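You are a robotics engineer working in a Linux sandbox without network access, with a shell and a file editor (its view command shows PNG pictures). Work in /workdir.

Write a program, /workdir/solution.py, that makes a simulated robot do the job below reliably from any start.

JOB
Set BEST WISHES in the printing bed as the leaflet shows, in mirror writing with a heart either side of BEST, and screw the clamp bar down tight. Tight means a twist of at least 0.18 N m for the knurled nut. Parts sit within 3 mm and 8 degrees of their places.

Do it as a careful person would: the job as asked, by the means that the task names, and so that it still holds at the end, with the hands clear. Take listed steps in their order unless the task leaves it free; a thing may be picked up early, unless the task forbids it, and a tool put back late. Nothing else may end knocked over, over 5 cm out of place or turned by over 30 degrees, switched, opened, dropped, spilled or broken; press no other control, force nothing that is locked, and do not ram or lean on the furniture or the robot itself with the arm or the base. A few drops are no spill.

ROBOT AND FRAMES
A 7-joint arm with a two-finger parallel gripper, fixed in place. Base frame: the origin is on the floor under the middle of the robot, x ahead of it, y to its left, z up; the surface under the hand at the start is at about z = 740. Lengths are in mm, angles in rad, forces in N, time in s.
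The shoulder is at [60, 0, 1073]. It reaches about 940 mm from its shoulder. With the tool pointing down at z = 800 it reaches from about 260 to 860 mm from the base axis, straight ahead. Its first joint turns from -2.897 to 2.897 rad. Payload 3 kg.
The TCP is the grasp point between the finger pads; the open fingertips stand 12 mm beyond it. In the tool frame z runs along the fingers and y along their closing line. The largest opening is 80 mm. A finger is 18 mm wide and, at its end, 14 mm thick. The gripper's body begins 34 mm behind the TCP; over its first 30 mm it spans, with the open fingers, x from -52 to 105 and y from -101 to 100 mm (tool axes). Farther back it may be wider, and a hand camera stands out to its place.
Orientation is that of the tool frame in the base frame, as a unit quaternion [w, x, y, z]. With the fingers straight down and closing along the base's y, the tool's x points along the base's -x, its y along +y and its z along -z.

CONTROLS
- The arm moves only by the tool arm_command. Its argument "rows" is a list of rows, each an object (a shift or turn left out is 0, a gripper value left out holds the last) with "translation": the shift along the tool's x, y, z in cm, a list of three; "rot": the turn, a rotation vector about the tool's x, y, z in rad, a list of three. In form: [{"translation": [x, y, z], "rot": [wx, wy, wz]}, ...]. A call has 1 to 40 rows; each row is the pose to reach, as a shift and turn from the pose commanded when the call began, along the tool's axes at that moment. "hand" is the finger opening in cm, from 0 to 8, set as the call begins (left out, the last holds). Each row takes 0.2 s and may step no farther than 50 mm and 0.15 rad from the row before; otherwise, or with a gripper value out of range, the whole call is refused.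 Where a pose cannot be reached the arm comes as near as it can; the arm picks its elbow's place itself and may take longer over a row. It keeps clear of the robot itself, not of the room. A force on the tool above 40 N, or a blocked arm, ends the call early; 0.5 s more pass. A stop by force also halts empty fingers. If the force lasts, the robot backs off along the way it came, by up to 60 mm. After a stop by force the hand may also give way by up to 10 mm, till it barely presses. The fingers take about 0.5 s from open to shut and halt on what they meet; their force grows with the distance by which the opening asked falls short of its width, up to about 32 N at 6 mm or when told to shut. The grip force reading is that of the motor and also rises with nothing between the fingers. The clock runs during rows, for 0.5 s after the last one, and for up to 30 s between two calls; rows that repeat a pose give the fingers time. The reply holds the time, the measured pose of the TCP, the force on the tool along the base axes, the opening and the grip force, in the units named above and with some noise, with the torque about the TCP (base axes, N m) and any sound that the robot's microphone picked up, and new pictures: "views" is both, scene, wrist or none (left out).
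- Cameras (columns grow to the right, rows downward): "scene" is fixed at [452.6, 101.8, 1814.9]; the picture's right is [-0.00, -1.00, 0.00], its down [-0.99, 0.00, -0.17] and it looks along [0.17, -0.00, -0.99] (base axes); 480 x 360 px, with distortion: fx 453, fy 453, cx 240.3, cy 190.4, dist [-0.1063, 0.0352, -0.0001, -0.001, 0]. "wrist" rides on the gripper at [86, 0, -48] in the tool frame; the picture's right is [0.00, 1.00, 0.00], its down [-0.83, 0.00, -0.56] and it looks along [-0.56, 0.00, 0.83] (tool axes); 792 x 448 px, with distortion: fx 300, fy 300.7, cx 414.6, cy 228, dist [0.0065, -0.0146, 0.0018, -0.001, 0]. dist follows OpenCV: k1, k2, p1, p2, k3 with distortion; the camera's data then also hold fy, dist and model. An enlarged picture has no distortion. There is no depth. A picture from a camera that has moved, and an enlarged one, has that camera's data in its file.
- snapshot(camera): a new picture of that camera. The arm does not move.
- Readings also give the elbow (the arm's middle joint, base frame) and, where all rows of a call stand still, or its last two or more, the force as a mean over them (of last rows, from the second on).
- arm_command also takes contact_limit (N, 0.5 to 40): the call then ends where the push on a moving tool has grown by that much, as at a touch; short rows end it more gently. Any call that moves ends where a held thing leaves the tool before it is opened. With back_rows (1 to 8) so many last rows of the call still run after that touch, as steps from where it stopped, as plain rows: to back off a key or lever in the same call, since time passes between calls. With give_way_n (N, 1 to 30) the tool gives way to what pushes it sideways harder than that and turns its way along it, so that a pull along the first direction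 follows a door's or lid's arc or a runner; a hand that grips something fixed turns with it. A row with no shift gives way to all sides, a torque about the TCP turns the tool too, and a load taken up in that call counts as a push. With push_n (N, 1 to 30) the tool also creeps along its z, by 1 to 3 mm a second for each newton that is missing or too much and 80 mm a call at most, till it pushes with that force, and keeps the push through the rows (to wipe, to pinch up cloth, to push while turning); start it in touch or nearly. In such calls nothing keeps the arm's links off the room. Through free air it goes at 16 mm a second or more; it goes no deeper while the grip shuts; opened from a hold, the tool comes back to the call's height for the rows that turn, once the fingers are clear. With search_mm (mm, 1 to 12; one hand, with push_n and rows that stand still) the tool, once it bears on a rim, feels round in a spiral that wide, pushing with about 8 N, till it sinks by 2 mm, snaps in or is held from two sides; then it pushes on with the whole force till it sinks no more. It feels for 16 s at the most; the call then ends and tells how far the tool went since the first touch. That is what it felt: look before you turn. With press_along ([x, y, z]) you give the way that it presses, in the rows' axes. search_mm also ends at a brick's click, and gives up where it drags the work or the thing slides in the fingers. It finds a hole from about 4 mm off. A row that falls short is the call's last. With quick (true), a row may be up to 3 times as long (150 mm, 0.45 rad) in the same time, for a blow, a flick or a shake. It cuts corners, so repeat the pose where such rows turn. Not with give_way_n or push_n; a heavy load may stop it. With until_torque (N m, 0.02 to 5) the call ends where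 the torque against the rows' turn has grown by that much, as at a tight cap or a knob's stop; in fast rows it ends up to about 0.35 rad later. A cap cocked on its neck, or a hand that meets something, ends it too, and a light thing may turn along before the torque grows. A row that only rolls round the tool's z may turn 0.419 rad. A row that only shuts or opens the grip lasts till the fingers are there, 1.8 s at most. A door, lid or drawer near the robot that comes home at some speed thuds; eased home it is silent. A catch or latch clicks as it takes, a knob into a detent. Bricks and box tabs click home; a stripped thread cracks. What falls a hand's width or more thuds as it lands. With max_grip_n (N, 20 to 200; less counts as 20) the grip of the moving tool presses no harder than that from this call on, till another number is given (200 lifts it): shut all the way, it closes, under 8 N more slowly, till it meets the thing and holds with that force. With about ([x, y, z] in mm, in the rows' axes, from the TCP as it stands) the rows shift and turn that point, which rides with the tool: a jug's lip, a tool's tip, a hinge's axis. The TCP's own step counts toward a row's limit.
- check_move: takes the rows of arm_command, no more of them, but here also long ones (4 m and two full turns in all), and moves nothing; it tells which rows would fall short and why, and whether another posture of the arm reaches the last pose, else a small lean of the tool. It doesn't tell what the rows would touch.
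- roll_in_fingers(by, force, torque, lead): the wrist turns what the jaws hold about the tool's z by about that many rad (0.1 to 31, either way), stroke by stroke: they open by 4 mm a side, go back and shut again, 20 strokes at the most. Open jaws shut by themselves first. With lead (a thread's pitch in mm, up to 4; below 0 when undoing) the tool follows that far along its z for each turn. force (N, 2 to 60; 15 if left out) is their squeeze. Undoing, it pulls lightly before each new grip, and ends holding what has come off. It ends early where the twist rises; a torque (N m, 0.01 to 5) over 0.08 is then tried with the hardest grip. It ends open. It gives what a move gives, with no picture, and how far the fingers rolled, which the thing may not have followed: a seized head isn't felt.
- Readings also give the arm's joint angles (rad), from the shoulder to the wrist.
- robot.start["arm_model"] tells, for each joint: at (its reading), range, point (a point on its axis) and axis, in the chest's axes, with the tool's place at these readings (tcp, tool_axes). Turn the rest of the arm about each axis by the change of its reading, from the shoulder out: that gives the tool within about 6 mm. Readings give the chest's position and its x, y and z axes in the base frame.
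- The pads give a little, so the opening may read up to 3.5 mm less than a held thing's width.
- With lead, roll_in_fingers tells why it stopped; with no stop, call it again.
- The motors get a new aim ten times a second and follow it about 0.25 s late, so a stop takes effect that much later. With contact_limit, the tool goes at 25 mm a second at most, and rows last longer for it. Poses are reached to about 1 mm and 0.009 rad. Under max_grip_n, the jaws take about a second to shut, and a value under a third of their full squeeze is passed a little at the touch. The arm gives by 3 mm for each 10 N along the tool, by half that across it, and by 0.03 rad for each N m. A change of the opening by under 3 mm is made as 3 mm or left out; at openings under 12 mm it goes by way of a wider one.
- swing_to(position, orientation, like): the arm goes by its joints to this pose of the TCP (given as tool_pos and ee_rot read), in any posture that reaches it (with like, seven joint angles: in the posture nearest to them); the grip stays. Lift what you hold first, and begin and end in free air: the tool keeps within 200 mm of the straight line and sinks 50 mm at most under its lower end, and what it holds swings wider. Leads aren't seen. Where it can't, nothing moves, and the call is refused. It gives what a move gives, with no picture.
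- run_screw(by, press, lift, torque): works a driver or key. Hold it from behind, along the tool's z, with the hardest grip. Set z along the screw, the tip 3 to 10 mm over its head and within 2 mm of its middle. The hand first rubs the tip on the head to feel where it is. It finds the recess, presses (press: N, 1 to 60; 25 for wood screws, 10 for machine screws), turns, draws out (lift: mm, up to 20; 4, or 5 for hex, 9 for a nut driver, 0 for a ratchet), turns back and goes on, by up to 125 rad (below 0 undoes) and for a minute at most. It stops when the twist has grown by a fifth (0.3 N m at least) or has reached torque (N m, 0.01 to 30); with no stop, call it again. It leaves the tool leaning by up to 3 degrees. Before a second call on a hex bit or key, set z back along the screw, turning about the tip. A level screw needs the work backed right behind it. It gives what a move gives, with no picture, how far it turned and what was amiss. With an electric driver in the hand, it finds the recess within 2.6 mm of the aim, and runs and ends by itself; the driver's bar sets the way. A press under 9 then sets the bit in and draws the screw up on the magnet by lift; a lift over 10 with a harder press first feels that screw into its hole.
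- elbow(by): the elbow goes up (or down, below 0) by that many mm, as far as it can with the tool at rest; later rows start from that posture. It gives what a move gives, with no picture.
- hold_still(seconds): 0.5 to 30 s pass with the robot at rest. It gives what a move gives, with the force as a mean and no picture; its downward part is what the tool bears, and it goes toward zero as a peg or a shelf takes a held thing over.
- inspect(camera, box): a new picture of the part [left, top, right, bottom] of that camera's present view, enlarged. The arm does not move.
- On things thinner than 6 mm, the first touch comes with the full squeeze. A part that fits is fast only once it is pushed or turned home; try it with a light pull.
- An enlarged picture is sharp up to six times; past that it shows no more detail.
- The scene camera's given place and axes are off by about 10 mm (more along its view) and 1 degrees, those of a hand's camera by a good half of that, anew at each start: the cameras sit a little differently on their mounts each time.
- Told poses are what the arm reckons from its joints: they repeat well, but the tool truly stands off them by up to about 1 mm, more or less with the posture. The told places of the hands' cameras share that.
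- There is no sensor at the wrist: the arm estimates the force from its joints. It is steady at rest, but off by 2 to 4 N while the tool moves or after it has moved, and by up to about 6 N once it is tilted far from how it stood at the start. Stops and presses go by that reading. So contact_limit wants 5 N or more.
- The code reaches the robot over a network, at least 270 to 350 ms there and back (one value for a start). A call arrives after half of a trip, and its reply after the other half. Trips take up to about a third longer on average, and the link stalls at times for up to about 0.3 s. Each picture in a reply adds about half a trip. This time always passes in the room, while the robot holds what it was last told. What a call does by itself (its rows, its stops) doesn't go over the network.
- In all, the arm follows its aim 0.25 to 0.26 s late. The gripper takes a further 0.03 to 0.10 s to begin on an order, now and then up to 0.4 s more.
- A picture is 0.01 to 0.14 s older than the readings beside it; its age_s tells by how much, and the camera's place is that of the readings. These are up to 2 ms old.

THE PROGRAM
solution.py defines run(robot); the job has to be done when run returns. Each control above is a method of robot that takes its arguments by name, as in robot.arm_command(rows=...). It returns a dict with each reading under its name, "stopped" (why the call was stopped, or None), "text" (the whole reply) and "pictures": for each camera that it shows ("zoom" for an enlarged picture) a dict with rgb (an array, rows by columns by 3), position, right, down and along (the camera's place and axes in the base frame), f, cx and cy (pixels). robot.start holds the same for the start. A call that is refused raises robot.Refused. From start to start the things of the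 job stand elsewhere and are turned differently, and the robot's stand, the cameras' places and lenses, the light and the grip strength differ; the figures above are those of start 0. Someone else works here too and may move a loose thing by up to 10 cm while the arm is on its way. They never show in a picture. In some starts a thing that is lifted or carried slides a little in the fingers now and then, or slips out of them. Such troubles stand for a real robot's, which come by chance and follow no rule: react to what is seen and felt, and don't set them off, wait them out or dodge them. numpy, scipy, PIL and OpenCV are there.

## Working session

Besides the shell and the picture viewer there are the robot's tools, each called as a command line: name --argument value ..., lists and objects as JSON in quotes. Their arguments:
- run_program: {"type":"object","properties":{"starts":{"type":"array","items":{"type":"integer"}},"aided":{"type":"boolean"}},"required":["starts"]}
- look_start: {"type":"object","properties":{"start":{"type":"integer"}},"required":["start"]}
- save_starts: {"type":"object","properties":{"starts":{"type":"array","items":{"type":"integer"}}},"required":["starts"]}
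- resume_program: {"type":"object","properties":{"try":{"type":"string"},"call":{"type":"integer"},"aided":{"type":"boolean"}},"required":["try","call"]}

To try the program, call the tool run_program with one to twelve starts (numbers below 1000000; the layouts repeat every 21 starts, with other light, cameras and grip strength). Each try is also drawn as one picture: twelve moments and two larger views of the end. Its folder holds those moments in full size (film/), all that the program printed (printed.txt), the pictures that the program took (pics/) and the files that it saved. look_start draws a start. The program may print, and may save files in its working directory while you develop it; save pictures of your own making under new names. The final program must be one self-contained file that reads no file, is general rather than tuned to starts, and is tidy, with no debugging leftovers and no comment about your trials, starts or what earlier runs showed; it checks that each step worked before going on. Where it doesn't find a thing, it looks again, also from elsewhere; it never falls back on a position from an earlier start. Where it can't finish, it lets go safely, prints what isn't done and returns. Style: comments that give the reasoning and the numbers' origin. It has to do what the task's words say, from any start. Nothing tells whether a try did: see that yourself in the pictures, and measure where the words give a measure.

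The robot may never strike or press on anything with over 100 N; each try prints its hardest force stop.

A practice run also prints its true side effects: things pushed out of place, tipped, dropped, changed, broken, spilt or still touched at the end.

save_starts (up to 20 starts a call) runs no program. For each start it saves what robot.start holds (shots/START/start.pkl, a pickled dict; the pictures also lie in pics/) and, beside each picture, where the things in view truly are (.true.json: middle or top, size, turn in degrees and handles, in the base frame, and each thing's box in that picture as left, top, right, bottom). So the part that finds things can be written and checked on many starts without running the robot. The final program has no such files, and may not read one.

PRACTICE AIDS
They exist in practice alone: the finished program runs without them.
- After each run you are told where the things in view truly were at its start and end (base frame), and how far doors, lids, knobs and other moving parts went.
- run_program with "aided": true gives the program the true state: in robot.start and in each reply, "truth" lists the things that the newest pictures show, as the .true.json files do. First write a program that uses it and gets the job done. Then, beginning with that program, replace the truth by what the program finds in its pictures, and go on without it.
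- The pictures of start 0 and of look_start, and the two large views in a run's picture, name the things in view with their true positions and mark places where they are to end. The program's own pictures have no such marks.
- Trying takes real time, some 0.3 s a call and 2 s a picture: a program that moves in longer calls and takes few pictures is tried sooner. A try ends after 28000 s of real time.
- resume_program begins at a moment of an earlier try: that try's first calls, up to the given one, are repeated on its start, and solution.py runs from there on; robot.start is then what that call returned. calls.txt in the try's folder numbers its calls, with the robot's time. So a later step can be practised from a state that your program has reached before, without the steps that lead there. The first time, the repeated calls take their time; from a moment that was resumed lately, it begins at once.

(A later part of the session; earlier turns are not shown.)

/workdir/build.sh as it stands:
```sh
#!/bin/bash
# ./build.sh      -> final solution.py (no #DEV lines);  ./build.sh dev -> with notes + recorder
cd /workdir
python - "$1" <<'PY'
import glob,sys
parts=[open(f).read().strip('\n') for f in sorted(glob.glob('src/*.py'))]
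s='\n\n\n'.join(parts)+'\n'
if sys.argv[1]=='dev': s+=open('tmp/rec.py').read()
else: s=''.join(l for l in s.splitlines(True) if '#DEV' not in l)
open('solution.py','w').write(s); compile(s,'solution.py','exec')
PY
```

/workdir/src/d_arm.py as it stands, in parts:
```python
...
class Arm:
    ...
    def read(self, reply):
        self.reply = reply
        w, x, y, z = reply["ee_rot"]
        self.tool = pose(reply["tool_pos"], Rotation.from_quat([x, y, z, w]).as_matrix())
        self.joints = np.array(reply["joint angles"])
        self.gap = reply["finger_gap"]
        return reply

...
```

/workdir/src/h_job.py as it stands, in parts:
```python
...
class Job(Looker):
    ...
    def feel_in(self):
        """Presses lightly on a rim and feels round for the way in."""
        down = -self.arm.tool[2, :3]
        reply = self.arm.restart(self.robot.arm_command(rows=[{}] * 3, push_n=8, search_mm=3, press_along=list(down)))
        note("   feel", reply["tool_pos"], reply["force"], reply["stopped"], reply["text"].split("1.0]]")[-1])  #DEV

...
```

```bash
cd /workdir && cat src/a_geom.py src/b_parts.py src/d_arm.py
```

```text
import collections
import copy
import functools
import heapq
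import itertools
import math

import cv2
import numpy as np
from scipy.optimize import least_squares
from scipy.spatial.transform import Rotation

# ---------------------------------------------------------------------------
# Poses: 4 x 4 matrices, mm and rad, in the base frame unless named otherwise.
# ---------------------------------------------------------------------------

X, Y, Z = np.eye(3)


def turn(vector):
    """Rotation matrix of a rotation vector."""
    return cv2.Rodrigues(np.asarray(vector, float))[0]


def turn_vector(matrix):
    return Rotation.from_matrix(matrix[:3, :3]).as_rotvec()


def pose(place=(0, 0, 0), axes=None):
    out = np.eye(4)
    out[:3, 3] = place
    if axes is not None:
        out[:3, :3] = axes
    return out


def inverse(frame):
    return pose(-frame[:3, :3].T @ frame[:3, 3], frame[:3, :3].T)


def carry(frame, points):
    """Points given in a frame, as seen from outside it."""
    return np.asarray(points, float) @ frame[:3, :3].T + frame[:3, 3]


def shifted(frame, by):
    return pose(frame[:3, 3] + by, frame[:3, :3])


def nudged(frame, step):
    """The frame shifted by step[:3] and turned about its own origin by step[3:]."""
    return pose(frame[:3, 3] + step[:3], turn(step[3:]) @ frame[:3, :3])


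def difference(a, b):
    """The step by which b has to be nudged to become a."""
    return np.r_[(a - b)[:3, 3], turn_vector(a[:3, :3] @ b[:3, :3].T)]


def apart(a, b):
    """Distance and angle between two poses."""
    cosine = (np.trace(a[:3, :3].T @ b[:3, :3]) - 1) / 2
    return np.linalg.norm(a[:3, 3] - b[:3, 3]), math.acos(np.clip(cosine, -1, 1))


def unit(vectors):
    vectors = np.asarray(vectors, float)
    return vectors / np.maximum(np.linalg.norm(vectors, axis=-1, keepdims=True), 1e-12)


def heading(vector):
    return math.atan2(vector[1], vector[0])


def level(angle):
    return np.array([math.cos(angle), math.sin(angle), 0.0])


def wrap(angle):
    return (angle + math.pi) % (2 * math.pi) - math.pi


def grid(*axes):
    """All combinations of the values, a row each."""
    return np.stack(np.meshgrid(*axes, indexing="ij"), axis=-1).reshape(-1, len(axes)).astype(float)


def squared(matrix):
    """The rotation nearest to a matrix of rounded axes."""
    u, _, vt = np.linalg.svd(matrix)
    return u @ vt


def upright(place, angle):
    return pose(place, turn(Z * angle))


def span(low, high, step):
    """Evenly spread values from low to high, both included, at most step apart."""
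    return np.linspace(low, high, max(2, math.ceil((high - low) / step) + 1))


# ---------------------------------------------------------------------------
# Shapes: unions of convex prisms.
# ---------------------------------------------------------------------------

PLAIN, LIGHT, DARK = 0, 1, -1       # a prism's shade, where it is known beside its neighbours


def box(xs, ys, zs, shade=PLAIN):
    return [(xs[0], ys[0]), (xs[1], ys[0]), (xs[1], ys[1]), (xs[0], ys[1])], *zs, 2, shade


def disc(x, radius, zs, shade=PLAIN, sides=24):
    angles = np.arange(sides) * 2 * math.pi / sides
    return np.c_[x + radius * np.cos(angles), radius * np.sin(angles)], *zs, 2, shade


def ridge(middle, width, zs, chamfer, ends, axis, shade):
    """A bar along x (axis 0) or y (axis 1) with both upper edges chamfered."""
    w, (low, top) = width / 2, zs
    section = np.array([(-w, low), (w, low), (w, top - chamfer), (w - chamfer, top),
                        (chamfer - w, top), (-w, top - chamfer)]) + (middle, 0)
    return (section if axis == 0 else section[:, ::-1]), *ends, axis, shade


class Shape:
    """A rigid thing, for drawing its edges, casting rays at it and keeping clear of it.
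    A prism is (corners of its section, low end, high end, axis, shade); the section's two
    coordinates are those that follow the axis in the round x, y, z."""

    def __init__(self, prisms):
        sides = max(len(outline) for outline, *_ in prisms) + 2
        self.planes = np.zeros((len(prisms), sides, 4), np.float32)
        self.planes[:, :, 3] = -1e6          # padding: a plane that holds everything
        self.shades = np.array([prism[4] for prism in prisms])
        edges = []
        for index, (outline, low, high, axis, _) in enumerate(prisms):
            count, spokes = len(outline), outline - np.mean(outline, axis=0)
            outline = np.asarray(outline)[np.argsort(np.arctan2(spokes[:, 1], spokes[:, 0]))]
            ends = [np.roll(np.c_[np.full(count, h), outline], axis, axis=1) for h in (low, high)]
            along = np.eye(3)[axis]
            normals = unit(np.cross(np.roll(ends[0], -1, axis=0) - ends[0], along))
            self.planes[index, :count] = np.c_[normals, -np.sum(normals * ends[0], axis=1)]
            self.planes[index, count:count + 2] = [[*-along, low], [*along, -high]]
            for i in range(count):
                j = (i + 1) % count
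                edges += [(ends[0][i], ends[0][j], normals[i], -along),
                          (ends[1][i], ends[1][j], normals[i], along),
                          (ends[0][i], ends[1][i], normals[i - 1], normals[i])]
        self.edges = np.array(edges, float)
        self.corners = np.unique(self.edges[:, 0], axis=0)
        self.middle = (self.corners.min(axis=0) + self.corners.max(axis=0)) / 2
        self.radius = np.linalg.norm(self.corners - self.middle, axis=1).max()

    def along_edges(self, chosen, spacing):
        a, b = self.edges[chosen, 0], self.edges[chosen, 1]
        counts = np.maximum(np.linalg.norm(b - a, axis=1) // spacing, 1).astype(int)
        edge = np.repeat(np.arange(len(a)), counts)
        share = (np.arange(len(edge)) - (np.cumsum(counts) - counts)[edge] + 0.5) / counts[edge]
        return a[edge] + share[:, None] * (b - a)[edge], unit(b - a)[edge]

    def wire(self):
        """Points on all edges, closer together than a finger is thick, at most one in 3 mm."""
        points = np.vstack([self.corners, self.along_edges(slice(None), 5)[0]])
        return points[np.unique(np.round(points / 3), axis=0, return_index=True)[1]]

    def cast(self, eye, targets):
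        """Along rays from eye (0) through targets (1): where the first prism is met, and which."""
        normals = self.planes[..., :3].transpose(1, 0, 2)
        rate = normals @ (targets - eye).T.astype(np.float32)
        rate[np.abs(rate) < 1e-9] = 1e-9
        at = -(normals @ eye + self.planes[..., 3].T).astype(np.float32)[..., None] / rate
        enter = np.where(rate < 0, at, -np.inf).max(axis=0)
        leave = np.where(rate > 0, at, np.inf).min(axis=0)
        enter[(enter >= leave) | (leave < 0)] = np.inf
        first = enter.min(axis=0)
        return first, np.where(np.isfinite(first), enter.argmin(axis=0), -1)

    def distance(self, points):
        """Distance of points from the shape (a little short near corners), below 0 inside."""
        planes = self.planes.transpose(1, 0, 2)
        reach = planes[..., :3] @ points.T.astype(np.float32) + planes[..., 3:]
        return reach.max(axis=0).min(axis=0)

    def outline(self, eye, spacing):
        """Points and directions of the edges that show from eye, and how the shade steps across
        them. Creases within a dark prism don't show."""
        a, _, one, other = self.edges.transpose(1, 0, 2)
        faces = np.sum((eye - a) * one, axis=1) > 0, np.sum((eye - a) * other, axis=1) > 0
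        sharp = np.sum(one * other, axis=1) < 0.8
        points, along = self.along_edges((faces[0] != faces[1]) | (faces[0] & sharp), spacing)
        across = 0.2 * unit(np.cross(along, points - eye))
        depth, hit = self.cast(eye, np.vstack([points, points + across, points - across]))
        count = len(points)
        seen = depth[:count] > 1 - 0.3 / np.linalg.norm(points - eye, axis=1)
        left, right = np.where(hit < 0, PLAIN, self.shades[hit])[count:].reshape(2, count)
        keep = seen & ((left != DARK) | (right != DARK))
        step = (left - right) // 2 * (left * right < 0)
        return points[keep], along[keep], step[keep]
# ---------------------------------------------------------------------------
# The things of the job. Sizes come from fitting these shapes to enlarged pictures. Each frame
# has its origin in the middle of the underside, with z up.
# ---------------------------------------------------------------------------

# The bed: x runs along the rows, to the right as seen from the robot; y points away from it.
PLATE, PITCH, ROW, STUD, SPACER_TOP, STUD_TOP = 8.0, 19.62, 32.65, 89.45, 17.7, 31.0
BED = Shape(
    [box((-110, 110), (-54, 54), (1, PLATE - 0.1), LIGHT)]
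    + [ridge(side * y, 5.8, (PLATE - 0.1, 17.9), 1.9, (-62.2, 62.2), 0, DARK)
       for side in (-1, 1) for y in (16.1, 49.2)]
    + [ridge(k * PITCH, 2.3, (PLATE - 0.1, 16.8), 0.8, ends, 1, DARK)
       for ends in ((-49.2, -16.1), (16.1, 49.2)) for k in range(-3, 4)]
    + [disc(side * STUD, radius, zs, LIGHT, 12) for side in (-1, 1)
       for radius, zs in ((9.1, (PLATE - 0.1, SPACER_TOP)), (3, (SPACER_TOP, STUD_TOP)))])

# A block: a long foot and a body whose top bears the glyph, 2 mm proud and upright along y.
FOOT_TOP, BODY_TOP, GLYPH_TOP = 9.8, 30.0, 32.0
BLOCK = Shape([box((-8, 8), (-13, 13), (0, FOOT_TOP)), box((-8, 8), (-9, 9), (FOOT_TOP, BODY_TOP))])

WHOLE_BLOCK = Shape([box((-8.4, 8.4), (-13.4, 13.4), (0, FOOT_TOP + 0.4)),
                     box((-8.4, 8.4), (-9.4, 9.4), (0, GLYPH_TOP))])

# Outlines of the glyphs as one reads them, in 0.1 mm; "/" begins a hole. N, O and R are spares.
# Both broad sides of a letter's block bear it again in print, readable and smaller.
GLYPHS = {
    "heart": "0,-61 -9,-46 -50,-6 -63,12 -64,30 -58,46 -43,58 -28,60 -12,55 0,42 12,55 28,60 "
             "43,58 58,46 64,30 63,12 50,-6 9,-46",
    "B": "-60,68 -60,-68 20,-68 42,-62 55,-48 60,-30 53,-7 33,3 47,14 53,32 47,54 33,65 12,68 / "
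         "-31,47 10,47 23,40 23,22 10,13 -31,13 / -31,-9 14,-9 30,-19 30,-37 14,-47 -31,-47",
    "E": "-56,68 -56,-68 56,-68 56,-46 -26,-46 -26,-11 47,-11 47,12 -26,12 -26,46 52,46 52,68",
    "H": "-59,68 -59,-68 -29,-68 -29,-11 29,-11 29,-68 59,-68 59,68 29,68 29,13 -29,13 -29,68",
    "I": "-14,68 -14,-68 14,-68 14,68",
    "S": "-22,68 -38,61 -50,46 -52,30 -47,11 -38,1 -21,-7 19,-17 27,-24 26,-37 12,-46 -12,-46 "
         "-23,-40 -30,-27 -57,-30 -52,-46 -38,-61 -18,-69 15,-69 41,-60 52,-48 57,-34 56,-17 "
         "48,-1 30,10 -14,21 -23,29 -21,41 -5,47 16,44 26,31 52,35 48,51 34,64 17,69",
    "T": "-58,68 -58,46 -14,46 -14,-68 14,-68 14,46 58,46 58,68",
    "W": "-65,68 -41,-68 -14,-68 0,24 15,-68 42,-68 65,68 43,68 29,-28 12,68 -12,68 -29,-28 -43,68",
    "N": "-58,68 -58,-68 -32,-68 -32,33 25,-68 58,-68 58,68 32,68 32,-32 -26,68",
    "O": "-14,69 -36,61 -55,43 -66,12 -66,-12 -57,-41 -40,-59 -14,-69 14,-69 40,-59 57,-41 "
         "66,-12 66,12 55,43 36,61 14,69 / -7,46 7,46 25,38 37,14 37,-14 25,-37 7,-46 -7,-46 "
         "-25,-37 -37,-14 -37,14 -25,38",
    "R": "-63,68 -63,-68 -33,-68 -33,-16 -2,-16 30,-68 63,-68 26,-11 46,0 56,16 56,41 42,61 "
         "18,68 / -33,46 10,46 26,34 26,18 12,5 -33,5",
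}
PRINT_MIDDLE, PRINT_WIDE = 20.3, 0.72
PRINT_HIGH = np.array([0.52 if name == "W" else 0.72 for name in GLYPHS])

NUT = Shape([disc(0, 8.2, (0, 4), LIGHT), disc(0, 13.1, (4, 14), LIGHT),
             disc(0, 3.3, (13, 14.02), DARK, 12)])

BAR = Shape([box((-106, 106), (-22, 22), (0, 5)), box((-49.5, 49.5), (-5.65, 5.65), (5, 17))]
            + [disc(side * STUD, 3.6, (4, 5.02), DARK, 12) for side in (-1, 1)])

# The cutting mat, with its origin on its top, and the leaflet that leans back from its far edge.
MAT_HALF, MAT_THICK = np.array([430.0, 170.0]), 8.0
MAT = Shape([box((-MAT_HALF[0], MAT_HALF[0]), (-MAT_HALF[1], MAT_HALF[1]), (-MAT_THICK, 0))])
LEAFLET_HALF, LEAFLET_DEEP, LEAFLET_HIGH = 210.5, 151.0, 262.0
LEAFLET = Shape([([(0, 0), (LEAFLET_DEEP, 0), (LEAFLET_DEEP, LEAFLET_HIGH)],
                  -LEAFLET_HALF, LEAFLET_HALF, 0, PLAIN)])
LEAFLET_ON_MAT = pose((0, 176.5, -MAT_THICK))
MAT_TOP = 740.0 + MAT_THICK         # the task gives the table's height

# Flat tops on which a dropped part may come to stand: the shape, half the top's sides, its height.
LEDGES = (BED, (110, 54), PLATE), (BED, (62, 52), 18), (BAR, (106, 22), 5)
SHAPES = {"bed": BED, "bar": BAR, "nut": NUT}
HALF_TURN = pose(axes=turn(Z * math.pi))


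class Part:
    """A loose thing. A block's name is its glyph, or None while that hasn't been read.
    Its seat is None until it is home in the bed."""

    def __init__(self, name, frame):
        self.name, self.frame, self.seat = name, frame, None
        self.shape, self.solid = SHAPES.get(name, BLOCK), SHAPES.get(name, WHOLE_BLOCK)

    @property
    def middle(self):
        return carry(self.frame, self.shape.middle)

    @property
    def corners(self):
        return carry(self.frame, self.solid.corners)


NOMINAL_CAMERA = pose((86, 0, -48), squared(np.array([(0, 1, 0), (-0.83, 0, -0.56), (-0.56, 0, 0.83)]).T))


def hand_shape(gap, camera=None):
    """The gripper in the tool's frame, after the task's figures and side views of it. The camera
    is a 22 mm cube behind its lens, whose pose in that frame differs from start to start."""
    prisms = []
    for side in (-1, 1):
        inner = gap / 2
        prisms.append(box((-9, 9), (side * inner, side * (inner + 14)), (-8, 12)))
        root = np.array([(0, -8), (14, -8), (26, -24), (26, -36), (0, -36)]) + (inner, 0)
        prisms.append((root * (side, 1), -10.5, 10.5, 0, PLAIN))
    prisms.append(([(-34, -19), (-34, 19), (-100, 33), (-100, -33)], -103, 103, 1, PLAIN))
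    prisms.append(box((-53, -28), (-17, 17), (-100, -49)))
    if camera is not None:
        cube, y = carry(camera, [(0, 13, -1), (0, -13, -1), (0, -13, -25)]), camera[1, 3]
        prisms.append(([*cube[:, [2, 0]], (-120, 35), (-100, 25)], y - 14, y + 14, 1, PLAIN))
        prisms += [disc(0, 55, (-260, -100), sides=8), disc(0, 90, (-170, -115), sides=12)]
    return Shape(prisms)
# ---------------------------------------------------------------------------
# The arm: its kinematics, and moves given as poses in the base frame.
# ---------------------------------------------------------------------------

DOWN = np.diag([-1.0, 1.0, -1.0])   # fingers down, camera on the side of the robot
JOINT_MARGIN = 0.07                 # rad kept from the end of each joint's range
LEAST_BEND = 0.74                   # the elbow is stretched at 0.47; this keeps 7 mm of reach


class Setback(Exception):
    """A step didn't work; it can be tried again after a new look."""


class Chain:
    """The arm's joints after robot.start["arm_model"], for many postures at once."""

    def __init__(self, start):
        model = start["arm_model"]
        chest = pose(start["chest position"], np.array(start["chest axes"]).T)
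        self.at = np.array(model["at"])
        self.low, self.high = np.array(model["range"]).T + [[JOINT_MARGIN], [-JOINT_MARGIN]]
        self.low[3] = LEAST_BEND
        self.points = carry(chest, model["point"])
        self.axes = unit(model["axis"]) @ chest[:3, :3].T
        self.tool = chest @ pose(model["tcp"], squared(np.array(model["tool_axes"]).T))
        self.cross = np.cross(np.eye(3), self.axes[:, None])

    def forward(self, joints):
        """The tool's poses, and a point on each joint's axis with that axis."""
        angle = (np.atleast_2d(joints) - self.at)[..., None, None]
        links = np.tile(np.eye(4), (len(angle), 7, 1, 1))
        links[..., :3, :3] += (np.sin(angle) * self.cross
                               + (1 - np.cos(angle)) * (self.cross @ self.cross))
        links[..., :3, 3] = self.points - np.einsum("njab,jb->nja", links[..., :3, :3], self.points)
        for j in range(1, 7):
            links[:, j] = links[:, j - 1] @ links[:, j]
        points = np.einsum("njab,jb->nja", links[..., :3, :3], self.points) + links[..., :3, 3]
        axes = np.einsum("njab,jb->nja", links[..., :3, :3], self.axes)
        return links[:, 6] @ self.tool, points, axes

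    def step(self, joints, goals, wish):
        """One least-squares step toward the goals, with the spare freedom spent on wish.
        Also gives the error before the step: 300 mm count as much as 1 rad."""
        tools, points, axes = self.forward(joints)
        twist = Rotation.from_matrix(goals[:, :3, :3] @ tools[:, :3, :3].transpose(0, 2, 1))
        error = np.c_[(goals - tools)[:, :3, 3] / 300, twist.as_rotvec()]
        rates = np.concatenate([np.cross(axes, tools[:, None, :3, 3] - points) / 300, axes], axis=2)
        solver = rates @ np.linalg.inv(rates.transpose(0, 2, 1) @ rates + 1e-4 * np.eye(6))
        move = wish + np.einsum("njk,nk->nj", solver, error - np.einsum("njk,nj->nk", rates, wish))
        move /= np.maximum(np.abs(move).max(axis=1, keepdims=True) / 0.4, 1)
        return joints + move, np.linalg.norm(error, axis=1)

    def solve(self, goals):
        """Postures with the elbow up for these poses, and how strained each is (inf: none)."""
        goals = np.asarray(goals)
        joints = np.tile([0, 0.6, 0, 1.8, 0, 0.8, 0.0], (len(goals), 1))
        joints[:, 0] = np.arctan2(goals[:, 1, 3], goals[:, 0, 3] - self.points[0, 0])
        rest = self.forward(joints)[0][:, :3, :3].transpose(0, 2, 1) @ goals[:, :3, :3]
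        roll = np.arctan2(rest[:, 1, 0] - rest[:, 0, 1], rest[:, 0, 0] + rest[:, 1, 1])
        middle = (self.low[6] + self.high[6]) / 2
        joints[:, 6] = wrap(roll - middle) + middle
        for count in range(30):
            wish = 0.5 * (np.maximum(self.low + 0.25 - joints, 0)
                          - np.maximum(joints - self.high + 0.25, 0))
            wish[:, 2] -= 0.25 * joints[:, 2]
            joints, error = self.step(joints, goals, wish * (count < 24))
            joints = np.clip(joints, self.low, self.high)
        room = np.minimum(joints - self.low, self.high - joints)
        strain = np.maximum(0.3 - room, 0).sum(axis=1) * 3 + 0.3 * np.abs(joints[:, 2])
        return joints, np.where(error < 0.003, strain, np.inf)

    def follow(self, joints, path):
        """The postures along a path of close poses, moving the joints least as the robot does;
        None if a joint would run out of its range."""
        joints, out = np.array([joints], float), []
        low = np.minimum(self.low - 0.04, joints[0] - 0.02)
        high = np.maximum(self.high + 0.04, joints[0] + 0.02)
        for goal in path:
            for _ in range(3):
                joints, error = self.step(joints, goal[None], 0 * joints)
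            if error[0] > 0.005 or (joints < low).any() or (joints > high).any():
                return None
            out.append(joints[0])
        return np.array(out)


def between(a, b, reach=45.0, angle=0.135):
    """Poses on the straight way from a to b (b included), at most this far apart; a row may
    step 50 mm and 0.15 rad."""
    twist = turn_vector(b[:3, :3] @ a[:3, :3].T)
    way = np.r_[b[:3, 3] - a[:3, 3], twist]
    count = max(1, math.ceil(np.linalg.norm(way[:3]) / reach),
                math.ceil(np.linalg.norm(twist) / angle))
    return [nudged(a, way * k / count) for k in range(1, count + 1)]


def through(poses, **pace):
    return [p for a, b in zip(poses, poses[1:]) for p in between(a, b, **pace)]


class Arm:
    """Sends poses as rows. Rows count from the commanded pose, which the robot doesn't tell
    and which its sticking joints miss by up to 1 mm, so a Kalman filter keeps track of it."""

    SCATTER = np.diag([0.5 ** 2] * 3 + [0.004 ** 2] * 3)

    def __init__(self, robot):
        self.robot = robot
        self.chain = Chain(robot.start)
        self.read(robot.start)
        self.aim, self.doubt = self.tool, self.SCATTER

    def read(self, reply):
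        self.reply = reply
        w, x, y, z = reply["ee_rot"]
        self.tool = pose(reply["tool_pos"], Rotation.from_quat([x, y, z, w]).as_matrix())
        self.joints = np.array(reply["joint angles"])
        self.gap = reply["finger_gap"]
        return reply

    def restart(self, reply):
        """After a stop or one of the robot's own motions, the command is the measured pose."""
        self.read(reply)
        self.aim, self.doubt = self.tool, 3 * self.SCATTER
        return reply

    def run(self, path, **options):
        """Goes through poses that are a row apart. Gives the reason of a stop, or None."""
        path = list(path)
        while path:
            # A call has 40 rows at most, and its turns have to stay under half a circle.
            count = 1
            while count < min(len(path), 40) and apart(self.aim, path[count])[1] < 2.8:
                count += 1
            part, path = path[:count], path[count:]
            steps = [inverse(self.aim) @ goal for goal in part]
            rows = [{"translation": (step[:3, 3] / 10).tolist(), "rot": turn_vector(step).tolist()}
                    for step in steps]
            reply = self.read(self.robot.arm_command(rows=rows, **options))
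            if reply["stopped"] or apart(self.tool, part[-1])[0] > 8:
                self.restart(reply)
                return reply["stopped"] or "the arm fell short"
            self.track(part[-1], touching="contact_limit" in options or "until_torque" in options)
        return None

    def track(self, goal, touching):
        spread = np.eye(6)
        spread[:3, 3:] = np.cross(goal[:3, 3] - self.aim[:3, 3], np.eye(3))
        self.aim = goal
        self.doubt = spread @ self.doubt @ spread.T + 0.01 * self.SCATTER
        if not touching:
            gain = self.doubt @ np.linalg.inv(self.doubt + self.SCATTER)
            miss = np.r_[(self.tool - goal)[:3, 3], turn_vector(self.tool[:3, :3] @ goal[:3, :3].T)]
            self.aim = nudged(goal, gain @ miss)
            self.doubt = self.doubt - gain @ self.doubt
```

```bash
cd /workdir && cat src/f_plan.py
```

```text
# ---------------------------------------------------------------------------
# Planning: how to grip a part, where to set it down, and the way there.
# ---------------------------------------------------------------------------

MOST_LEAN = 1.1     # rad from upright; beyond it the hand's body meets the table
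HOVER = 42.0        # this far above its seat, a block is 10 mm over the seated ones

STANDING, LYING = [np.eye(3)], [turn(Y * side * math.pi / 2) for side in (1, -1)]

# hold is the tool's pose in the part's frame; opening is the gap at which the fingers come and
# go; a part can be set in the bed only with a final grip. A pinch has no width of its own.
Grip = collections.namedtuple("Grip", "hold width opening cost final")
Target = collections.namedtuple("Target", "frame cost rest")    # let go at frame, it ends at rest
WIDER = 10.0        # on the mat the fingers open this much more, so that a part can settle


def grips_across(closing, anchor, width, cost, depths, final, asides=(0,), spare=9.0):
    """Grips that close along an axis through the anchor, from all round that axis. The TCP stays
    depth short of the anchor and so much aside of it; short and straight is best."""
    first = X if abs(closing[2]) > 0.5 else -Z
    for side, step, depth, aside in itertools.product((1, -1), range(48), depths, asides):
        along = turn(closing * step * math.pi / 24) @ first
        axes = np.c_[np.cross(side * closing, along), side * closing, along]
        yield Grip(pose(anchor - depth * along + aside * axes[:, 0], axes), width, width + spare,
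                   cost + 0.05 * depth + 0.08 * abs(aside), final(step, depth))


@functools.cache
def grips_of(shape):
    """The grips in which only the pads touch the part, and with 50 mm² or more."""
    if shape is BLOCK:      # in the bed, only the printed sides of a block lie free
        kinds = ((Y, 21.5, 18, 0), (X, 21.5, 16, 0.3), (Y, 5, 26, 1.2), (Z, 16, 32, 1.5))
        grips = [grip for axis, height, width, cost in kinds
                 for grip in grips_across(axis, Z * height, width, cost, (3.5, 7, 10.5, 14),
                                          lambda *_: cost == 0, (-8, -4, 0, 4, 8))]
    elif shape is NUT:      # it is screwed about the tool's z, so that has to be its axis
        grips = [grip for k in range(12)
                 for grip in grips_across(level(k * math.pi / 12), Z * 9, 26.2, 0, (5.5, 8.5, 11),
                                          lambda step, depth: step == 0 and depth < 6)]
    else:                   # between the rows, the fingers can open by 2.3 mm a side
        grips = list(grips_across(Y, Z * 12, 11.3, 0, (6.8,), lambda *_: True, spare=4.7))
    hand = functools.cache(lambda gap: hand_shape(gap, NOMINAL_CAMERA))
    pad = grid(np.arange(-8, 9, 2), [0], np.arange(-7, 12, 2))     # a point for each 4 mm²
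    return [grip for grip in grips
            if hand(grip.width + 5).distance(carry(inverse(grip.hold), shape.wire)).min() > (1.5 if shape is BAR else 2.4)
            and np.sum(shape.distance(carry(grip.hold, pad + Y * (grip.width / 2 - 1))) < 0) > 12]


def pinches(part):
    """Grips about level across a part as it lies, whichever way it is turned. They hold it in no
    known pose, but well enough to fetch it out of a corner."""
    grips = []
    for yaw, lean, skew in grid(np.arange(24) * math.pi / 12, span(-0.75, 0.75, 0.125), (0, -0.2, 0.2)):
        axes = turn(Z * yaw) @ turn(X * skew) @ turn(Y * lean) @ DOWN
        across = (carry(part.frame, part.shape.corners) - part.middle) @ axes[:, 1]
        middle = part.middle + axes[:, 1] * (across.min() + across.max()) / 2
        askew = math.acos(min(abs(axes[:, 1] @ part.frame[:3, :3]).max(), 1))
        for depth, aside in grid((7, 10.5, 14), (-4, 0, 4)) if np.ptp(across) < 60 else ():
            hold = inverse(part.frame) @ pose(middle + axes @ (aside, 0, -depth), axes)
            grips.append(Grip(hold, None, np.ptp(across) + 7, 0.08 * (depth + abs(aside)) + 3 * askew, False))
    return grips


def leans(tools):
    return np.arccos(np.clip(-tools[..., 2, 2], -1, 1))


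def above(tool, height=HOVER):
    """The pose from which the tool comes down: as upright a way as runs along the pads."""
    return shifted(tool, height * unit(Z - tool[2, 1] * tool[:3, 1]))


class Planner:
    """Judges poses and ways of the hand against what is known of the table."""

    def __init__(self, chain, world, camera):
        self.chain, self.world = chain, world
        self.hand = functools.cache(lambda gap: hand_shape(gap, camera))

    def gauge(self, *but):
        """A function that tells how much room the hand has at a pose, in mm, leaving some parts
        out. A load is given as points in the tool's frame."""
        world, points = self.world, self.world.obstacles(*but)
        broad = [(part.solid, inverse(part.frame)) for part in world.parts
                 if part.shape in (BED, BAR) and part not in but]

        def room(tool, gap, load=np.zeros((0, 3))):
            hand = self.hand(round(gap))
            corners = carry(tool, hand.corners)
            # The floor's height is sure, so 1 mm over it is worth 3 mm beside anything else.
            rooms = [3 * (corners[:, 2] - world.floor(corners)).min() - 3]
            if rooms[0] > 0:
                near = carry(inverse(tool), points)
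                near = near[(abs(near[:, :2]) < 135).all(axis=1) & (near[:, 2] < 40)]
                rooms += [hand.distance(near).min(initial=30),
                          world.from_walls(carry(tool, np.vstack([hand.wire, load])))]
                rooms += [solid.distance(carry(back, corners)).min() for solid, back in broad]
            return min(rooms)

        return room

    def links_clear(self, joints):
        """Whether the forearm and the wrist, as balls of 70 mm radius, keep off the room."""
        points = self.chain.forward(joints)[1]
        balls = np.stack([(points[:, 3] + points[:, 4]) / 2, points[:, 4], points[:, 6]], axis=1)
        return np.array([min(self.world.from_walls(ball), ball[:, 2].min() - MAT_TOP) > 70
                         for ball in balls])

    def efforts(self, room, tools, gaps, least=2.0):
        """A cost for each pose: tight room and joints near their ends add to it; inf: can't be."""
        rooms = np.array([room(tool, gap) for tool, gap in zip(tools, gaps)])
        costs = np.where(rooms < least, np.inf, 0.2 * np.maximum(7 - rooms, 0))
        free = np.isfinite(costs)
        if free.any():
            joints, strains = self.chain.solve(np.asarray(tools)[free])
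            costs[free] += np.where(self.links_clear(joints), strains, np.inf)
        return costs

    def moves(self, part, source, grips, targets):
        """Yields (grip, target) for taking the part from source (None: it is in the hand) to each
        of the targets that it can get to, the easiest first. Pairs are tested only as they come up."""
        if not grips or not targets:
            return
        room, holds = self.gauge(part), np.array([grip.hold for grip in grips])
        gaps = np.array([grip.opening for grip in grips])
        ends = np.array([target.frame for target in targets])[None] @ holds[:, None]
        costs = np.where(leans(ends) < MOST_LEAN, 1.5 * leans(ends) ** 2, np.inf)
        costs += np.add.outer([grip.cost for grip in grips], [target.cost for target in targets])
        if source is not None:
            starts = source @ holds
            likely = np.isfinite(costs).any(axis=1) & (leans(starts) < MOST_LEAN)
            costs[~likely] = np.inf
            costs[likely] += (1.5 * leans(starts[likely]) ** 2
                              + self.efforts(room, starts[likely], gaps[likely]))[:, None]
            costs -= 0.03 * np.einsum("gab,gtab->gt", starts[:, :3, :3], ends[..., :3, :3])  # turn little
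        order = np.argsort(costs, axis=None)[:min(np.isfinite(costs).sum(), 4000)]
        ready, done = [], set()
        for first in range(0, len(order) + 64, 64):
            chunk = np.unravel_index(order[first:first + 64], costs.shape)
            while ready and ready[0][0] <= costs[chunk].min(initial=np.inf):
                _, g, t = heapq.heappop(ready)
                if t not in done:
                    done.add(t)
                    yield grips[g], targets[t]
            wider = 0 if targets[0].rest is None else WIDER
            totals = costs[chunk] + self.efforts(room, ends[chunk], gaps[chunk[0]] + wider, least=0.8)
            for total, g, t in zip(totals, *chunk):
                if np.isfinite(total) and room(ends[g, t], (grips[g].width or gaps[g]) - 1) > 0.5:
                    heapq.heappush(ready, (total, g, t))

    def free_spots(self, part):
        """Up to three places on the mat with room round them, handy for the arm, with costs."""
        world = self.world
        spots = carry(world.mat, grid(span(-390, 390, 20), span(-135, 135, 20), [0]))
        points = world.obstacles(part)
        points = points[points[:, 2] > MAT_TOP + 1][::4]
        room = np.linalg.norm(spots[:, None, :2] - points[:, :2], axis=2).min(axis=1)
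        costs = (np.maximum(80 - room, 0) / 30 + np.linalg.norm(spots - part.middle, axis=1) / 2000
                 + np.maximum(abs(np.linalg.norm(spots[:, :2], axis=1) - 580) - 90, 0) / 100)
        for _ in range(3):
            best = costs.argmin()
            yield spots[best], costs[best]
            costs[np.linalg.norm(spots - spots[best], axis=1) < 90] = np.inf

    def stops(self, part, rests):
        """Targets on the mat at which the part can be let go in one of these attitudes and gripped
        anew. A block rights itself from 0.76 rad about its x and 0.53 about its y (its foot's half
        width over the height of its centre of mass), so it may be let go at half of that."""
        points, targets = self.world.obstacles(part), []
        tilts = [0 * X]
        if part.shape is BLOCK and rests is STANDING:
            tilts += [side * tilt for side in (-1, 1) for tilt in (0.2 * X, 0.4 * X, 0.14 * Y, 0.28 * Y)]

        def set_down(spot, axes):
            frame = centred(part.shape, spot, axes)
            return shifted(frame, Z * (MAT_TOP - carry(frame, part.shape.corners)[:, 2].min()))

        for spot, cost in self.free_spots(part):
            near = points[(points[:, 2] > MAT_TOP + 1) & (np.linalg.norm(points - spot, axis=1) < 140)]
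            for axes, k in itertools.product(rests, range(12)):
                axes = turn(Z * k * math.pi / 6) @ axes
                rest = set_down(spot, axes)
                if part.solid.distance(carry(inverse(rest), near)).min(initial=99) > 12:
                    targets += [Target(set_down(spot, axes @ turn(tilt)), cost + 2 * np.linalg.norm(tilt), rest)
                                for tilt in tilts]
        return targets

    def first_move(self, part, source, goals, grips, later, stops=(STANDING, LYING)):
        """The first (grip, target) toward the goals, or None: straight there, or else by a stop
        on the mat in the first of these attitudes, or by a stop in the next one before that.
        After a stop, the later grips are used."""
        for move in self.moves(part, source, [grip for grip in grips if grip.final], goals):
            return move
        for count, rests in enumerate(stops):
            for grip, target in itertools.islice(self.moves(part, source, grips, self.stops(part, rests)), 8):
                if self.first_move(part, target.rest, goals, later, later, stops[:count]):
                    return grip, target
        return None

    def plan(self, part, goals, boldness):
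        """The first move of a part toward the goals. At boldness 0 the hand is to be nearly upright
        in the bed; at 1 it may lean there; at 2 the fingers come only 2.5 mm off the part; at 3 a
        pinch takes it to a free place as it lies."""
        grips = [grip._replace(final=grip.final and (boldness > 0 or leans(grip.hold) < 0.45))
                 for grip in grips_of(part.shape)]
        if boldness < 3:
            narrow = [grip._replace(opening=min(grip.opening, grip.width + 5)) for grip in grips]
            return self.first_move(part, part.frame, goals, narrow if boldness == 2 else grips, grips)
        moves = self.moves(part, part.frame, pinches(part), self.stops(part, [part.frame[:3, :3]]))
        return next((move for move in itertools.islice(moves, 12)
                     if self.first_move(part, move[1].rest, goals, grips, grips)), None)

    def hardship(self, bed):
        """How awkward a bed at that pose is: the upright hand has to reach the far corner pockets
        and the studs, and to turn right round over the studs without grazing the leaflet."""
        def hands(place, count):
            return [bed @ upright(place, 2 * math.pi * k / count) @ pose(axes=DOWN) for k in range(count)]

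        corners = [hands((side * 2.5 * PITCH, ROW, 33), 2) for side in (-1, 1)]
        studs = [hands((side * STUD, 0, 37), 12) for side in (-1, 1)]
        wire = self.hand(40).wire
        room = min(self.world.from_walls(carry(tool, wire)) for tools in corners + studs for tool in tools)
        strains = self.chain.solve([*corners[0], *corners[1], *studs[0][::6], *studs[1][::6]])[1]
        return max(strains.reshape(4, 2).min(axis=1).max(), (12 - room) / 10 if room > 1 else np.inf)

    def better_place(self, bed):
        """A handier pose to which the bed can slide on the mat, or None. It stays well within the
        5 cm and 30 degrees that the task allows."""
        points = self.world.obstacles(bed, *self.world.seated)
        points, found = points[points[:, 2] > MAT_TOP + 1], []
        for x, y, angle in grid(range(-30, 31, 15), range(-40, 11, 10), (-0.2, 0, 0.2)):
            step = np.r_[self.world.mat[:3, :3] @ (x, y, 0), 0, 0, angle]
            way = [nudged(bed.frame, share * step) for share in (0.5, 1)]
            if (math.hypot(x, y) < 43 and self.world.floor(carry(way[1], BED.corners)).min() == MAT_TOP
                    and min(BED.distance(carry(inverse(frame), points)).min(initial=9) for frame in way) > 4):
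                found.append((self.hardship(way[1]) + math.hypot(x, y) / 50 + 2 * abs(angle), way[1]))
        cost, frame = min(found, key=lambda entry: entry[0], default=(np.inf, None))
        return frame if cost < self.hardship(bed.frame) else None

    def route(self, start, joints, goal, gap, load=None):
        """Poses a row apart from start to goal, over all that lies about; or None. The tool turns
        as it would if the joints went straight to their ends, which keeps them in range. Its place
        goes straight, or on a bow toward the robot where reach or the leaflet ask for that."""
        ends, strains = self.chain.solve([goal])
        if not np.isfinite(strains[0]):
            return None
        part, hold = load or (None, None)
        held = carry(inverse(hold), part.solid.corners) if load else np.zeros((0, 3))
        room, body = self.gauge(part), np.vstack([self.hand(round(gap)).corners, held])
        least = min(10, room(start, gap, held) - 1, room(goal, gap, held) - 1)
        safe = self.world.obstacles(part)[:, 2].max() + 10
        count = 3 + int(max(abs(ends[0] - joints).max() / 0.12, apart(start, goal)[0] / 40))
        tools = self.chain.forward(np.linspace(joints, ends[0], count))[0]
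        tools[0], tools[-1] = start, goal
        for bow, lift in sorted(itertools.product((0, 50, 120, 220), (0, 70, 180)), key=sum):
            way = []
            for share, tool in zip(np.linspace(0, 1, count), tools):
                place = start[:3, 3] + share * (goal - start)[:3, 3]
                place -= bow * math.sin(math.pi * share) ** 0.7 * level(heading(place))
                place[2] = max(place[2], safe + lift - (body @ tool[2, :3]).min())
                way.append(pose(place, tool[:3, :3]))
            path = through([start, *way, goal])
            if all(room(tool, gap, held) > least for tool in path):
                postures = self.chain.follow(joints, path)
                if postures is not None and self.links_clear(postures).all():
                    return path
        return None
```

```bash
cd /workdir && cat src/g_work.py
```

```text
# ---------------------------------------------------------------------------
# Moving about, looking, and finding out where things are.
# ---------------------------------------------------------------------------

SEEN = 0.38         # a part in a picture scores 0.4 to 0.7; anything else stays under a third
WIDE = 80.0         # the fingers' full opening, at which they hide least


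def around(place, reach):
    return place + grid((-reach, reach), (-reach, reach), (-15, 15))


def aloof(place, others, distance):
    return all(math.dist(place[:2], other[:2]) > distance for other in others)


class Looker:
    """Takes the hand safely from pose to pose, and keeps the world up to date with its camera."""

    def __init__(self, robot):
        self.robot, self.arm, self.mount, self.world = robot, Arm(robot), Mount(), World()
        self.lens = robot.start["pictures"]["wrist"]
        self.told = inverse(self.arm.tool) @ View.of(self.lens, self.mount).told
        self.planner = Planner(self.arm.chain, self.world, self.told)
        self.bed, self.mistakes = None, []     # places where a part was taken to be, and wasn't
        self.load, self.grip = None, None       # the part in the fingers, and how they hold it

    # --- moving ---

    def go(self, path, gap=None, **options):
        """Runs a path, with the fingers set to gap mm. Gives the reason of a stop, or None."""
        stop = self.arm.run(path, **options, **({} if gap is None else {"hand": gap / 10}))
        note("   stop", stop[:75], self.arm.reply["force"]) if stop and "torque grew" not in stop else None  #DEV
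        if self.load:
            self.load.frame = self.arm.tool @ inverse(self.grip.hold)
            if "left the tool" in (stop or "") or self.arm.gap < (self.grip.width or 12) - 5:
                name, self.load = self.load.name, None
                raise Setback(f"the {name} has left the fingers")
        return stop

    def level_elbow(self):
        """The elbow sinks sideways as the hand turns; raised, it gives the planned postures."""
        arm = self.arm
        if abs(arm.joints[2]) > 0.4:
            was = arm.joints[2]  #DEV
            now, best = arm.chain.forward([arm.joints, arm.chain.solve([arm.aim])[0][0]])[1][:, 3, 2]
            if best > now + 5:
                arm.restart(self.robot.elbow(by=0.9 * (best - now)))
            note("   elbow %.2f -> %.2f" % (was, arm.joints[2]), round(best - now), arm.reply["stopped"]) if abs(arm.joints[2]) > 0.6 else None  #DEV

    def travel(self, goal, gap=None):
        """Goes to a pose over all that lies about, if need be by way of one nearer to the robot."""
        arm = self.arm
        distance, angle = apart(arm.aim, goal)
        if distance < 15 and angle < 0.2:
            path = between(arm.aim, goal)
        else:
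            self.level_elbow()
            path = self.way_to(goal, gap)
        if path is None:
            toward = heading(goal[:3, 3])
            halfway = self.way_to(upright(480 * level(toward) + Z * (MAT_TOP + 220), toward) @ pose(axes=DOWN), gap)
            note("   detour", halfway is not None)  #DEV
            if halfway and not self.go(halfway, gap):
                self.level_elbow()
                path = self.way_to(goal, gap)
        stop = self.go(path, gap) if path else "there is no free way"
        if stop:
            raise Setback(f"the hand didn't get to {goal[:3, 3].round()}: {stop}")

    def way_to(self, goal, gap):
        load = self.load and (self.load, self.grip.hold)
        return self.planner.route(self.arm.aim, self.arm.joints, goal, gap or self.arm.gap, load)

    # --- looking ---

    def picture(self, points):
        """An enlarged picture of the part of the hand camera's view that holds the points."""
        lens, size = self.lens, np.array(self.lens["rgb"].shape[1::-1])
        seen = carry(inverse(self.arm.tool @ self.told @ self.mount.shift), points)
        pixels = (seen[:, :2] / np.maximum(seen[:, 2:], 20) * lens["f"] + (lens["cx"], lens["cy"])).clip(0, size)
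        box = size * np.clip((np.ptp(pixels, axis=0) / size).max(), 0.17, 1)    # sharp up to six times
        corner = ((pixels.min(axis=0) + pixels.max(axis=0) - box) / 2).clip(0, size - box)
        reply = self.robot.inspect(camera="wrist", box=[int(edge) for edge in (*corner, *(corner + box))])
        view = View.of(reply["pictures"]["zoom"], self.mount)
        self.arm.tool = view.told @ inverse(self.told)
        if self.load:
            self.load.frame = self.arm.tool @ inverse(self.grip.hold)
        return view.but([(hand_shape(self.arm.gap + 2), self.arm.tool)])    # the pads give

    def look(self, points, distance, azimuth, slant, low=0.15):
        """A picture of the points from that distance, looking along the azimuth and slant rad off
        the vertical, or as nearly so as the arm can. They show low rad below the picture's middle,
        out of the fingers' way."""
        middle, camera = points.mean(axis=0), self.told @ self.mount.shift
        tilt = math.acos(camera[2, 2])
        changes = sorted(grid((0, -0.4, 0.4, -0.8, 0.8), (0, 0.15, -0.15, 0.3, -0.3, 0.5)),
                         key=lambda change: abs(change) @ (1, 2))
        tools, back = [], inverse(self.world.leaflet)
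        for way, lean in np.array(changes) + (azimuth, slant):
            axes = turn(Z * way) @ turn(-Y * (lean + low - tilt)) @ DOWN
            eye = middle - distance * (level(way) * math.sin(lean) - Z * math.cos(lean))
            if LEAFLET.cast(carry(back, eye), carry(back, middle[None]))[0][0] > 0.98:
                tools.append(pose(eye - axes @ camera[:3, 3], axes))
        efforts = self.planner.efforts(self.planner.gauge(self.load), tools, [WIDE] * len(tools), least=20)
        if not (efforts < 1.5).any():
            raise Setback(f"there is no view of {middle.round()}")
        self.travel(tools[np.argmax(efforts < 1.5)], None if self.load else WIDE)
        return self.picture(points)

    @property
    def ahead(self):
        """The azimuth from the mat's near edge to its far one."""
        return heading(self.world.mat[:3, 1])

    def overview(self, turned=0.0):
        return self.look(carry(self.world.mat, grid((-560, 560), (-260, 260), [0])), 480, self.ahead + turned, 0.45)

    # --- the mat, the bed and the camera's mount ---

    def get_bearings(self):
        """Finds the mat, which tells where the leaflet stands, and calibrates the camera on the bed."""
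        world, pictures = self.world, self.robot.start["pictures"]
        found = find_mat([View.of(picture, self.mount) for picture in pictures.values()])
        for azimuth in (0, 0.8, -0.8, 1.6, -1.6):
            if not found:       # from this height the hand clears the leaflet, wherever that stands
                goal = upright(430 * level(azimuth) + Z * 1150, azimuth) @ pose(axes=DOWN)
                self.go(between(self.arm.aim, goal), WIDE, views="wrist")
                found = find_mat([View.of(self.arm.reply["pictures"]["wrist"], self.mount)])
        if not found:
            raise Setback("the mat is nowhere to be seen")
        world.mat, views = found[0], []
        for turned in (0, 0.5, -0.5):
            views.append(self.overview(turned))
            world.mat, sides = find_mat(views) or found
            if np.allclose(sides, 2 * MAT_HALF, atol=40) and self.calibrate(views[-1]):
                self.planner = Planner(self.arm.chain, world, self.told @ self.mount.shift)
                world.mat, sides = find_mat(views, 2) or found
                note("mat", world.mat[:3, 3], np.degrees(self.ahead), sides)  #DEV
                return
        raise Setback("the printing bed is nowhere to be seen")

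    def calibrate(self, overview):
        """Five pictures of the bed from all round agree only with the mount as it truly is."""
        self.mount.shift = np.eye(4)
        frame = fit([overview], BED, self.world.find_bed(overview)[1], 6, loose((20, 20, 8), (0.01, 0.01, 0.2)))
        points, views, corners = carry(frame, grid((-125, 125), (-70, 70), [PLATE])), [], []
        for turned, slant, low in ((0, 0.55, 0.25), (-1.5, 0.35, 0.15), (0, 0.1, 0.2), (1.5, 0.6, 0.15), (2.6, 0.2, 0.25)):
            try:
                view = self.look(points, 290, self.ahead + turned, slant, low)
            except Setback:
                continue
            guesses = [nudged(frame, (0, 0, rise, 0, 0, angle)) for rise, angle in grid((-10, 0, 10), (-0.03, 0, 0.03))]
            alone = fit([view], BED, search(view, BED, guesses, 30, 1.5)[0][1], 6, loose(20, 0.03))
            if support([view], BED, alone) > SEEN:
                views.append(view)
                corners.append(view.project(carry(alone, BED.corners)))
        if len(views) < 4:
            return False

        def misses(unknown):
            self.mount.shift = nudged(np.eye(4), unknown[:6])
            points = carry(upright((*unknown[6:8], MAT_TOP), unknown[8]), BED.corners)
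            return np.concatenate([view.project(points) - seen for view, seen in zip(views, corners)], axis=None)

        best = least_squares(misses, [*[0] * 6, *frame[:2, 3], heading(frame[:3, 0])], loss="soft_l1", x_scale="jac").x
        misses(best)
        frame = fit(views, BED, upright((*best[6:8], MAT_TOP), best[8]), 2, loose((9, 9, 0.3), (0.002, 0.002, 0.1)), True)
        note("calibrated", np.array([support([view], BED, frame) for view in views]), frame[:3, 3], difference(self.mount.shift, np.eye(4)) * [1, 1, 1, 1e3, 1e3, 1e3])  #DEV
        if min(support([view], BED, frame) for view in views) > SEEN:
            self.bed = Part("bed", frame)
            self.world.parts = [self.bed]
        return self.bed is not None

    def follow_bed(self, view, frame, reach):
        """Fits the bed near a pose, and tells whether it is there. Its pockets repeat, so a fit
        that strays beyond reach can't be trusted."""
        world, bed, was = self.world, self.bed, self.bed.frame
        world.shift(bed, frame)
        view = view.but(world.covers(bed))
        found = world.refit([view], BED, frame, reach)
        score = support([view], BED, found)
        there = score > SEEN and apart(found, frame)[0] < reach
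        note("   bed %.2f" % score, (inverse(was) @ found)[:3, 3], "%.1f deg" % np.degrees(turn_vector(inverse(was) @ found)[2]), "" if there else "LOST")  #DEV
        world.shift(bed, found if there else was)
        return there

    def locate_bed(self):
        """Finds the bed where it last was, or else anew; gives a close picture of it."""
        frame = self.bed.frame
        for turned in (None, 0, 0.6, -0.6):
            if turned is not None:
                frame = self.world.find_bed(self.overview(turned))[1]
                frame = frame if frame[:3, 0] @ self.bed.frame[:3, 0] > 0 else frame @ HALF_TURN
            view = self.look(carry(frame, grid((-135, 135), (-80, 80), [20])), 270, self.ahead + (turned or 0), 0.3, 0.25)
            guesses = [nudged(frame, (0, 0, 0, 0, 0, angle)) for angle in span(-0.12, 0.12, 0.015)]
            hidden = view.but([(self.load.solid, self.load.frame)] if self.load else [])
            if self.follow_bed(view, search(hidden, BED, guesses, 30, 1.2, -Z)[0][1], 4):
                return view
        raise Setback("the printing bed can't be found")

    # --- the loose parts ---

    def survey(self, turned, needed):
        """Finds the loose parts anew, from twelve pictures that overlap. While one of the needed
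        names is missing, what these leave unexplained gets a close look, from the mat outward."""
        world, views = self.world, []
        for row, y in enumerate((-270, -65, 140)):
            for x in (-390, -130, 130, 390)[::(-1) ** row]:
                points = carry(world.mat, grid((x - 195, x + 195), (y - 125, y + 125), [10]))
                try:
                    views.append(self.look(points, 380, self.ahead + turned, 0.15, 0.22))
                except Setback as setback:
                    print(setback)
        world.strangers = []
        world.map_cloth(views)
        if "bar" in needed:
            self.locate_bar(views)
        for view in views:
            self.notice(view, [place for place in world.unexplained(view) if aloof(place, self.mistakes, 20)])
        places, examined = [place for view in views for place in world.unexplained(view)], []
        for place in sorted(places, key=lambda place: max(0, *(abs(carry(inverse(world.mat), place))[:2] - MAT_HALF))):
            missing = any(len(world.named(name)) < needed.count(name) for name in needed)
            if missing and aloof(place, examined, 25) and aloof(place, world.small_ones(), 15):
                examined.append(place)
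                self.examine(place)
        note("found", " ".join("%s(%.0f,%.0f)" % (part.name, *part.middle[:2]) for part in world.parts if not part.seat), "strangers", np.array(world.strangers))  #DEV

    def notice(self, view, places):
        """Adds the parts that stand upright at these places, in full view."""
        world = self.world
        for place in places:
            if view.shows(around(place, 20)).all() and aloof(place, world.small_ones(), 20):
                score, part = world.standing_at(view, place)
                # On top of other things, a fit at the wrong height can score 0.45.
                enough = SEEN if len(world.levels(place)) == 1 else 0.5
                if score > enough and part.name and world.has_room(part):
                    world.parts.append(part)

    def locate_bar(self, views):
        """The bar may lie aslant over the mat's edge or on other things."""
        rough = self.world.find_bar(views)
        for turned in (0.3, -1.3, 1.9) if rough is not None else ():
            view = self.look(carry(rough, grid((-130, 130), (-55, 55), [8])), 295, heading(rough[:3, 3]) + turned, 0.5)
            view = view.but([(LEAFLET, self.world.leaflet)])
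            tilts = grid(span(-0.3, 0.3, 0.15), span(-0.225, 0.225, 0.075), (-0.05, 0, 0.05))
            guesses = search(view, BAR, [rough @ pose(axes=turn(tilt)) for tilt in tilts], 25, 2)[:3]
            frames = [fit([view], BAR, frame, 6, loose((9, 9, 25), 0.3)) for _, frame in guesses]
            score, part = max((judge([view], BAR, frame) for frame in frames), key=lambda guess: guess[0])
            note("bar %.2f" % score, part.middle, part.frame[2, :3])  #DEV
            if score > 0.5:
                self.world.parts.append(part)
                return

    def examine(self, place):
        """Close looks from several sides at something that a survey couldn't explain."""
        world, views, part = self.world, [], None
        for turned in (0.3, -1.3, 1.7, 3.0):
            try:
                views.append(self.look(around(place, 50), 215, heading(place) + turned, 0.55, 0.1))
            except Setback:
                continue
            if len(views) == 1:
                near = [spot for spot in world.unexplained(views[0].aimed(place, 50, 0.7)) if math.dist(spot, place) < 35]
                count = len(world.parts)
                self.notice(views[0], near)
                note("  examine", place, len(near), [p.name for p in world.parts[count:]])  #DEV
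                if not near or len(world.parts) > count:
                    return
                place = np.mean(near, axis=0) - Z * 8
                continue
            if part:
                score, part = judge([view.but(world.covers()) for view in views], BLOCK, part.frame)
            else:
                score, part = world.lying_at(views[-2:], place)
            part = part if score > 0.44 and world.has_room(part) else None  # the best of thousands of poses
            note("   lying %.2f" % score, part and (part.name, part.middle, part.frame[2, :3]))  #DEV
            if part and part.name:
                break
        if part:
            world.parts.append(part)
        elif BED.distance(carry(inverse(self.bed.frame), place[None]))[0] > 25:
            world.strangers.append(place)
```

```bash
cd /workdir && sed -i '/BIAS/d' src/h_job.py && python - <<'E'
import re
p='src/h_job.py'
s=open(p).read()
s=s.replace('''reply["stopped"], reply["text"].split("1.0]]")[-1])  #DEV''','''(reply["stopped"] or "")[:60])  #DEV''')
open(p,'w').write(s)
E
./build.sh dev && cat tmp/rec.py
```

```text
np.set_printoptions(precision=1, suppress=True, linewidth=200)
_LOG = []
def note(*a):
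    _LOG.append(" ".join(map(str, a)))
_run = run
def run(robot):
    import pickle, time, traceback, builtins
    calls = []
    def strip(r):
        r = dict(r); r["pictures"] = {k: {a: b for a, b in p.items() if a != "rgb"} for k, p in (r.get("pictures") or {}).items()}
        return r
    class Rec:
        Refused = robot.Refused
        start = robot.start
        def __getattr__(self, name):
            def call(**kw):
                try:
                    r = getattr(robot, name)(**kw)
                except robot.Refused as e:
                    calls.append((name, kw, str(e))); raise
                calls.append((name, kw, strip(r))); return r
            return call
    def both(*a):
        note("##", "call", len(calls), *a); builtins.print(*a)
    globals()["print"] = both
    t = time.process_time()
    try:
        _run(Rec())
    except Exception:
        both(traceback.format_exc())
    both("cpu %.0f calls %d" % (time.process_time() - t, len(calls)))
    pickle.dump((strip(robot.start), calls), open("replies.pkl", "wb"))
    open("log.txt", "w").write("\n".join(_LOG) + "\n")
```

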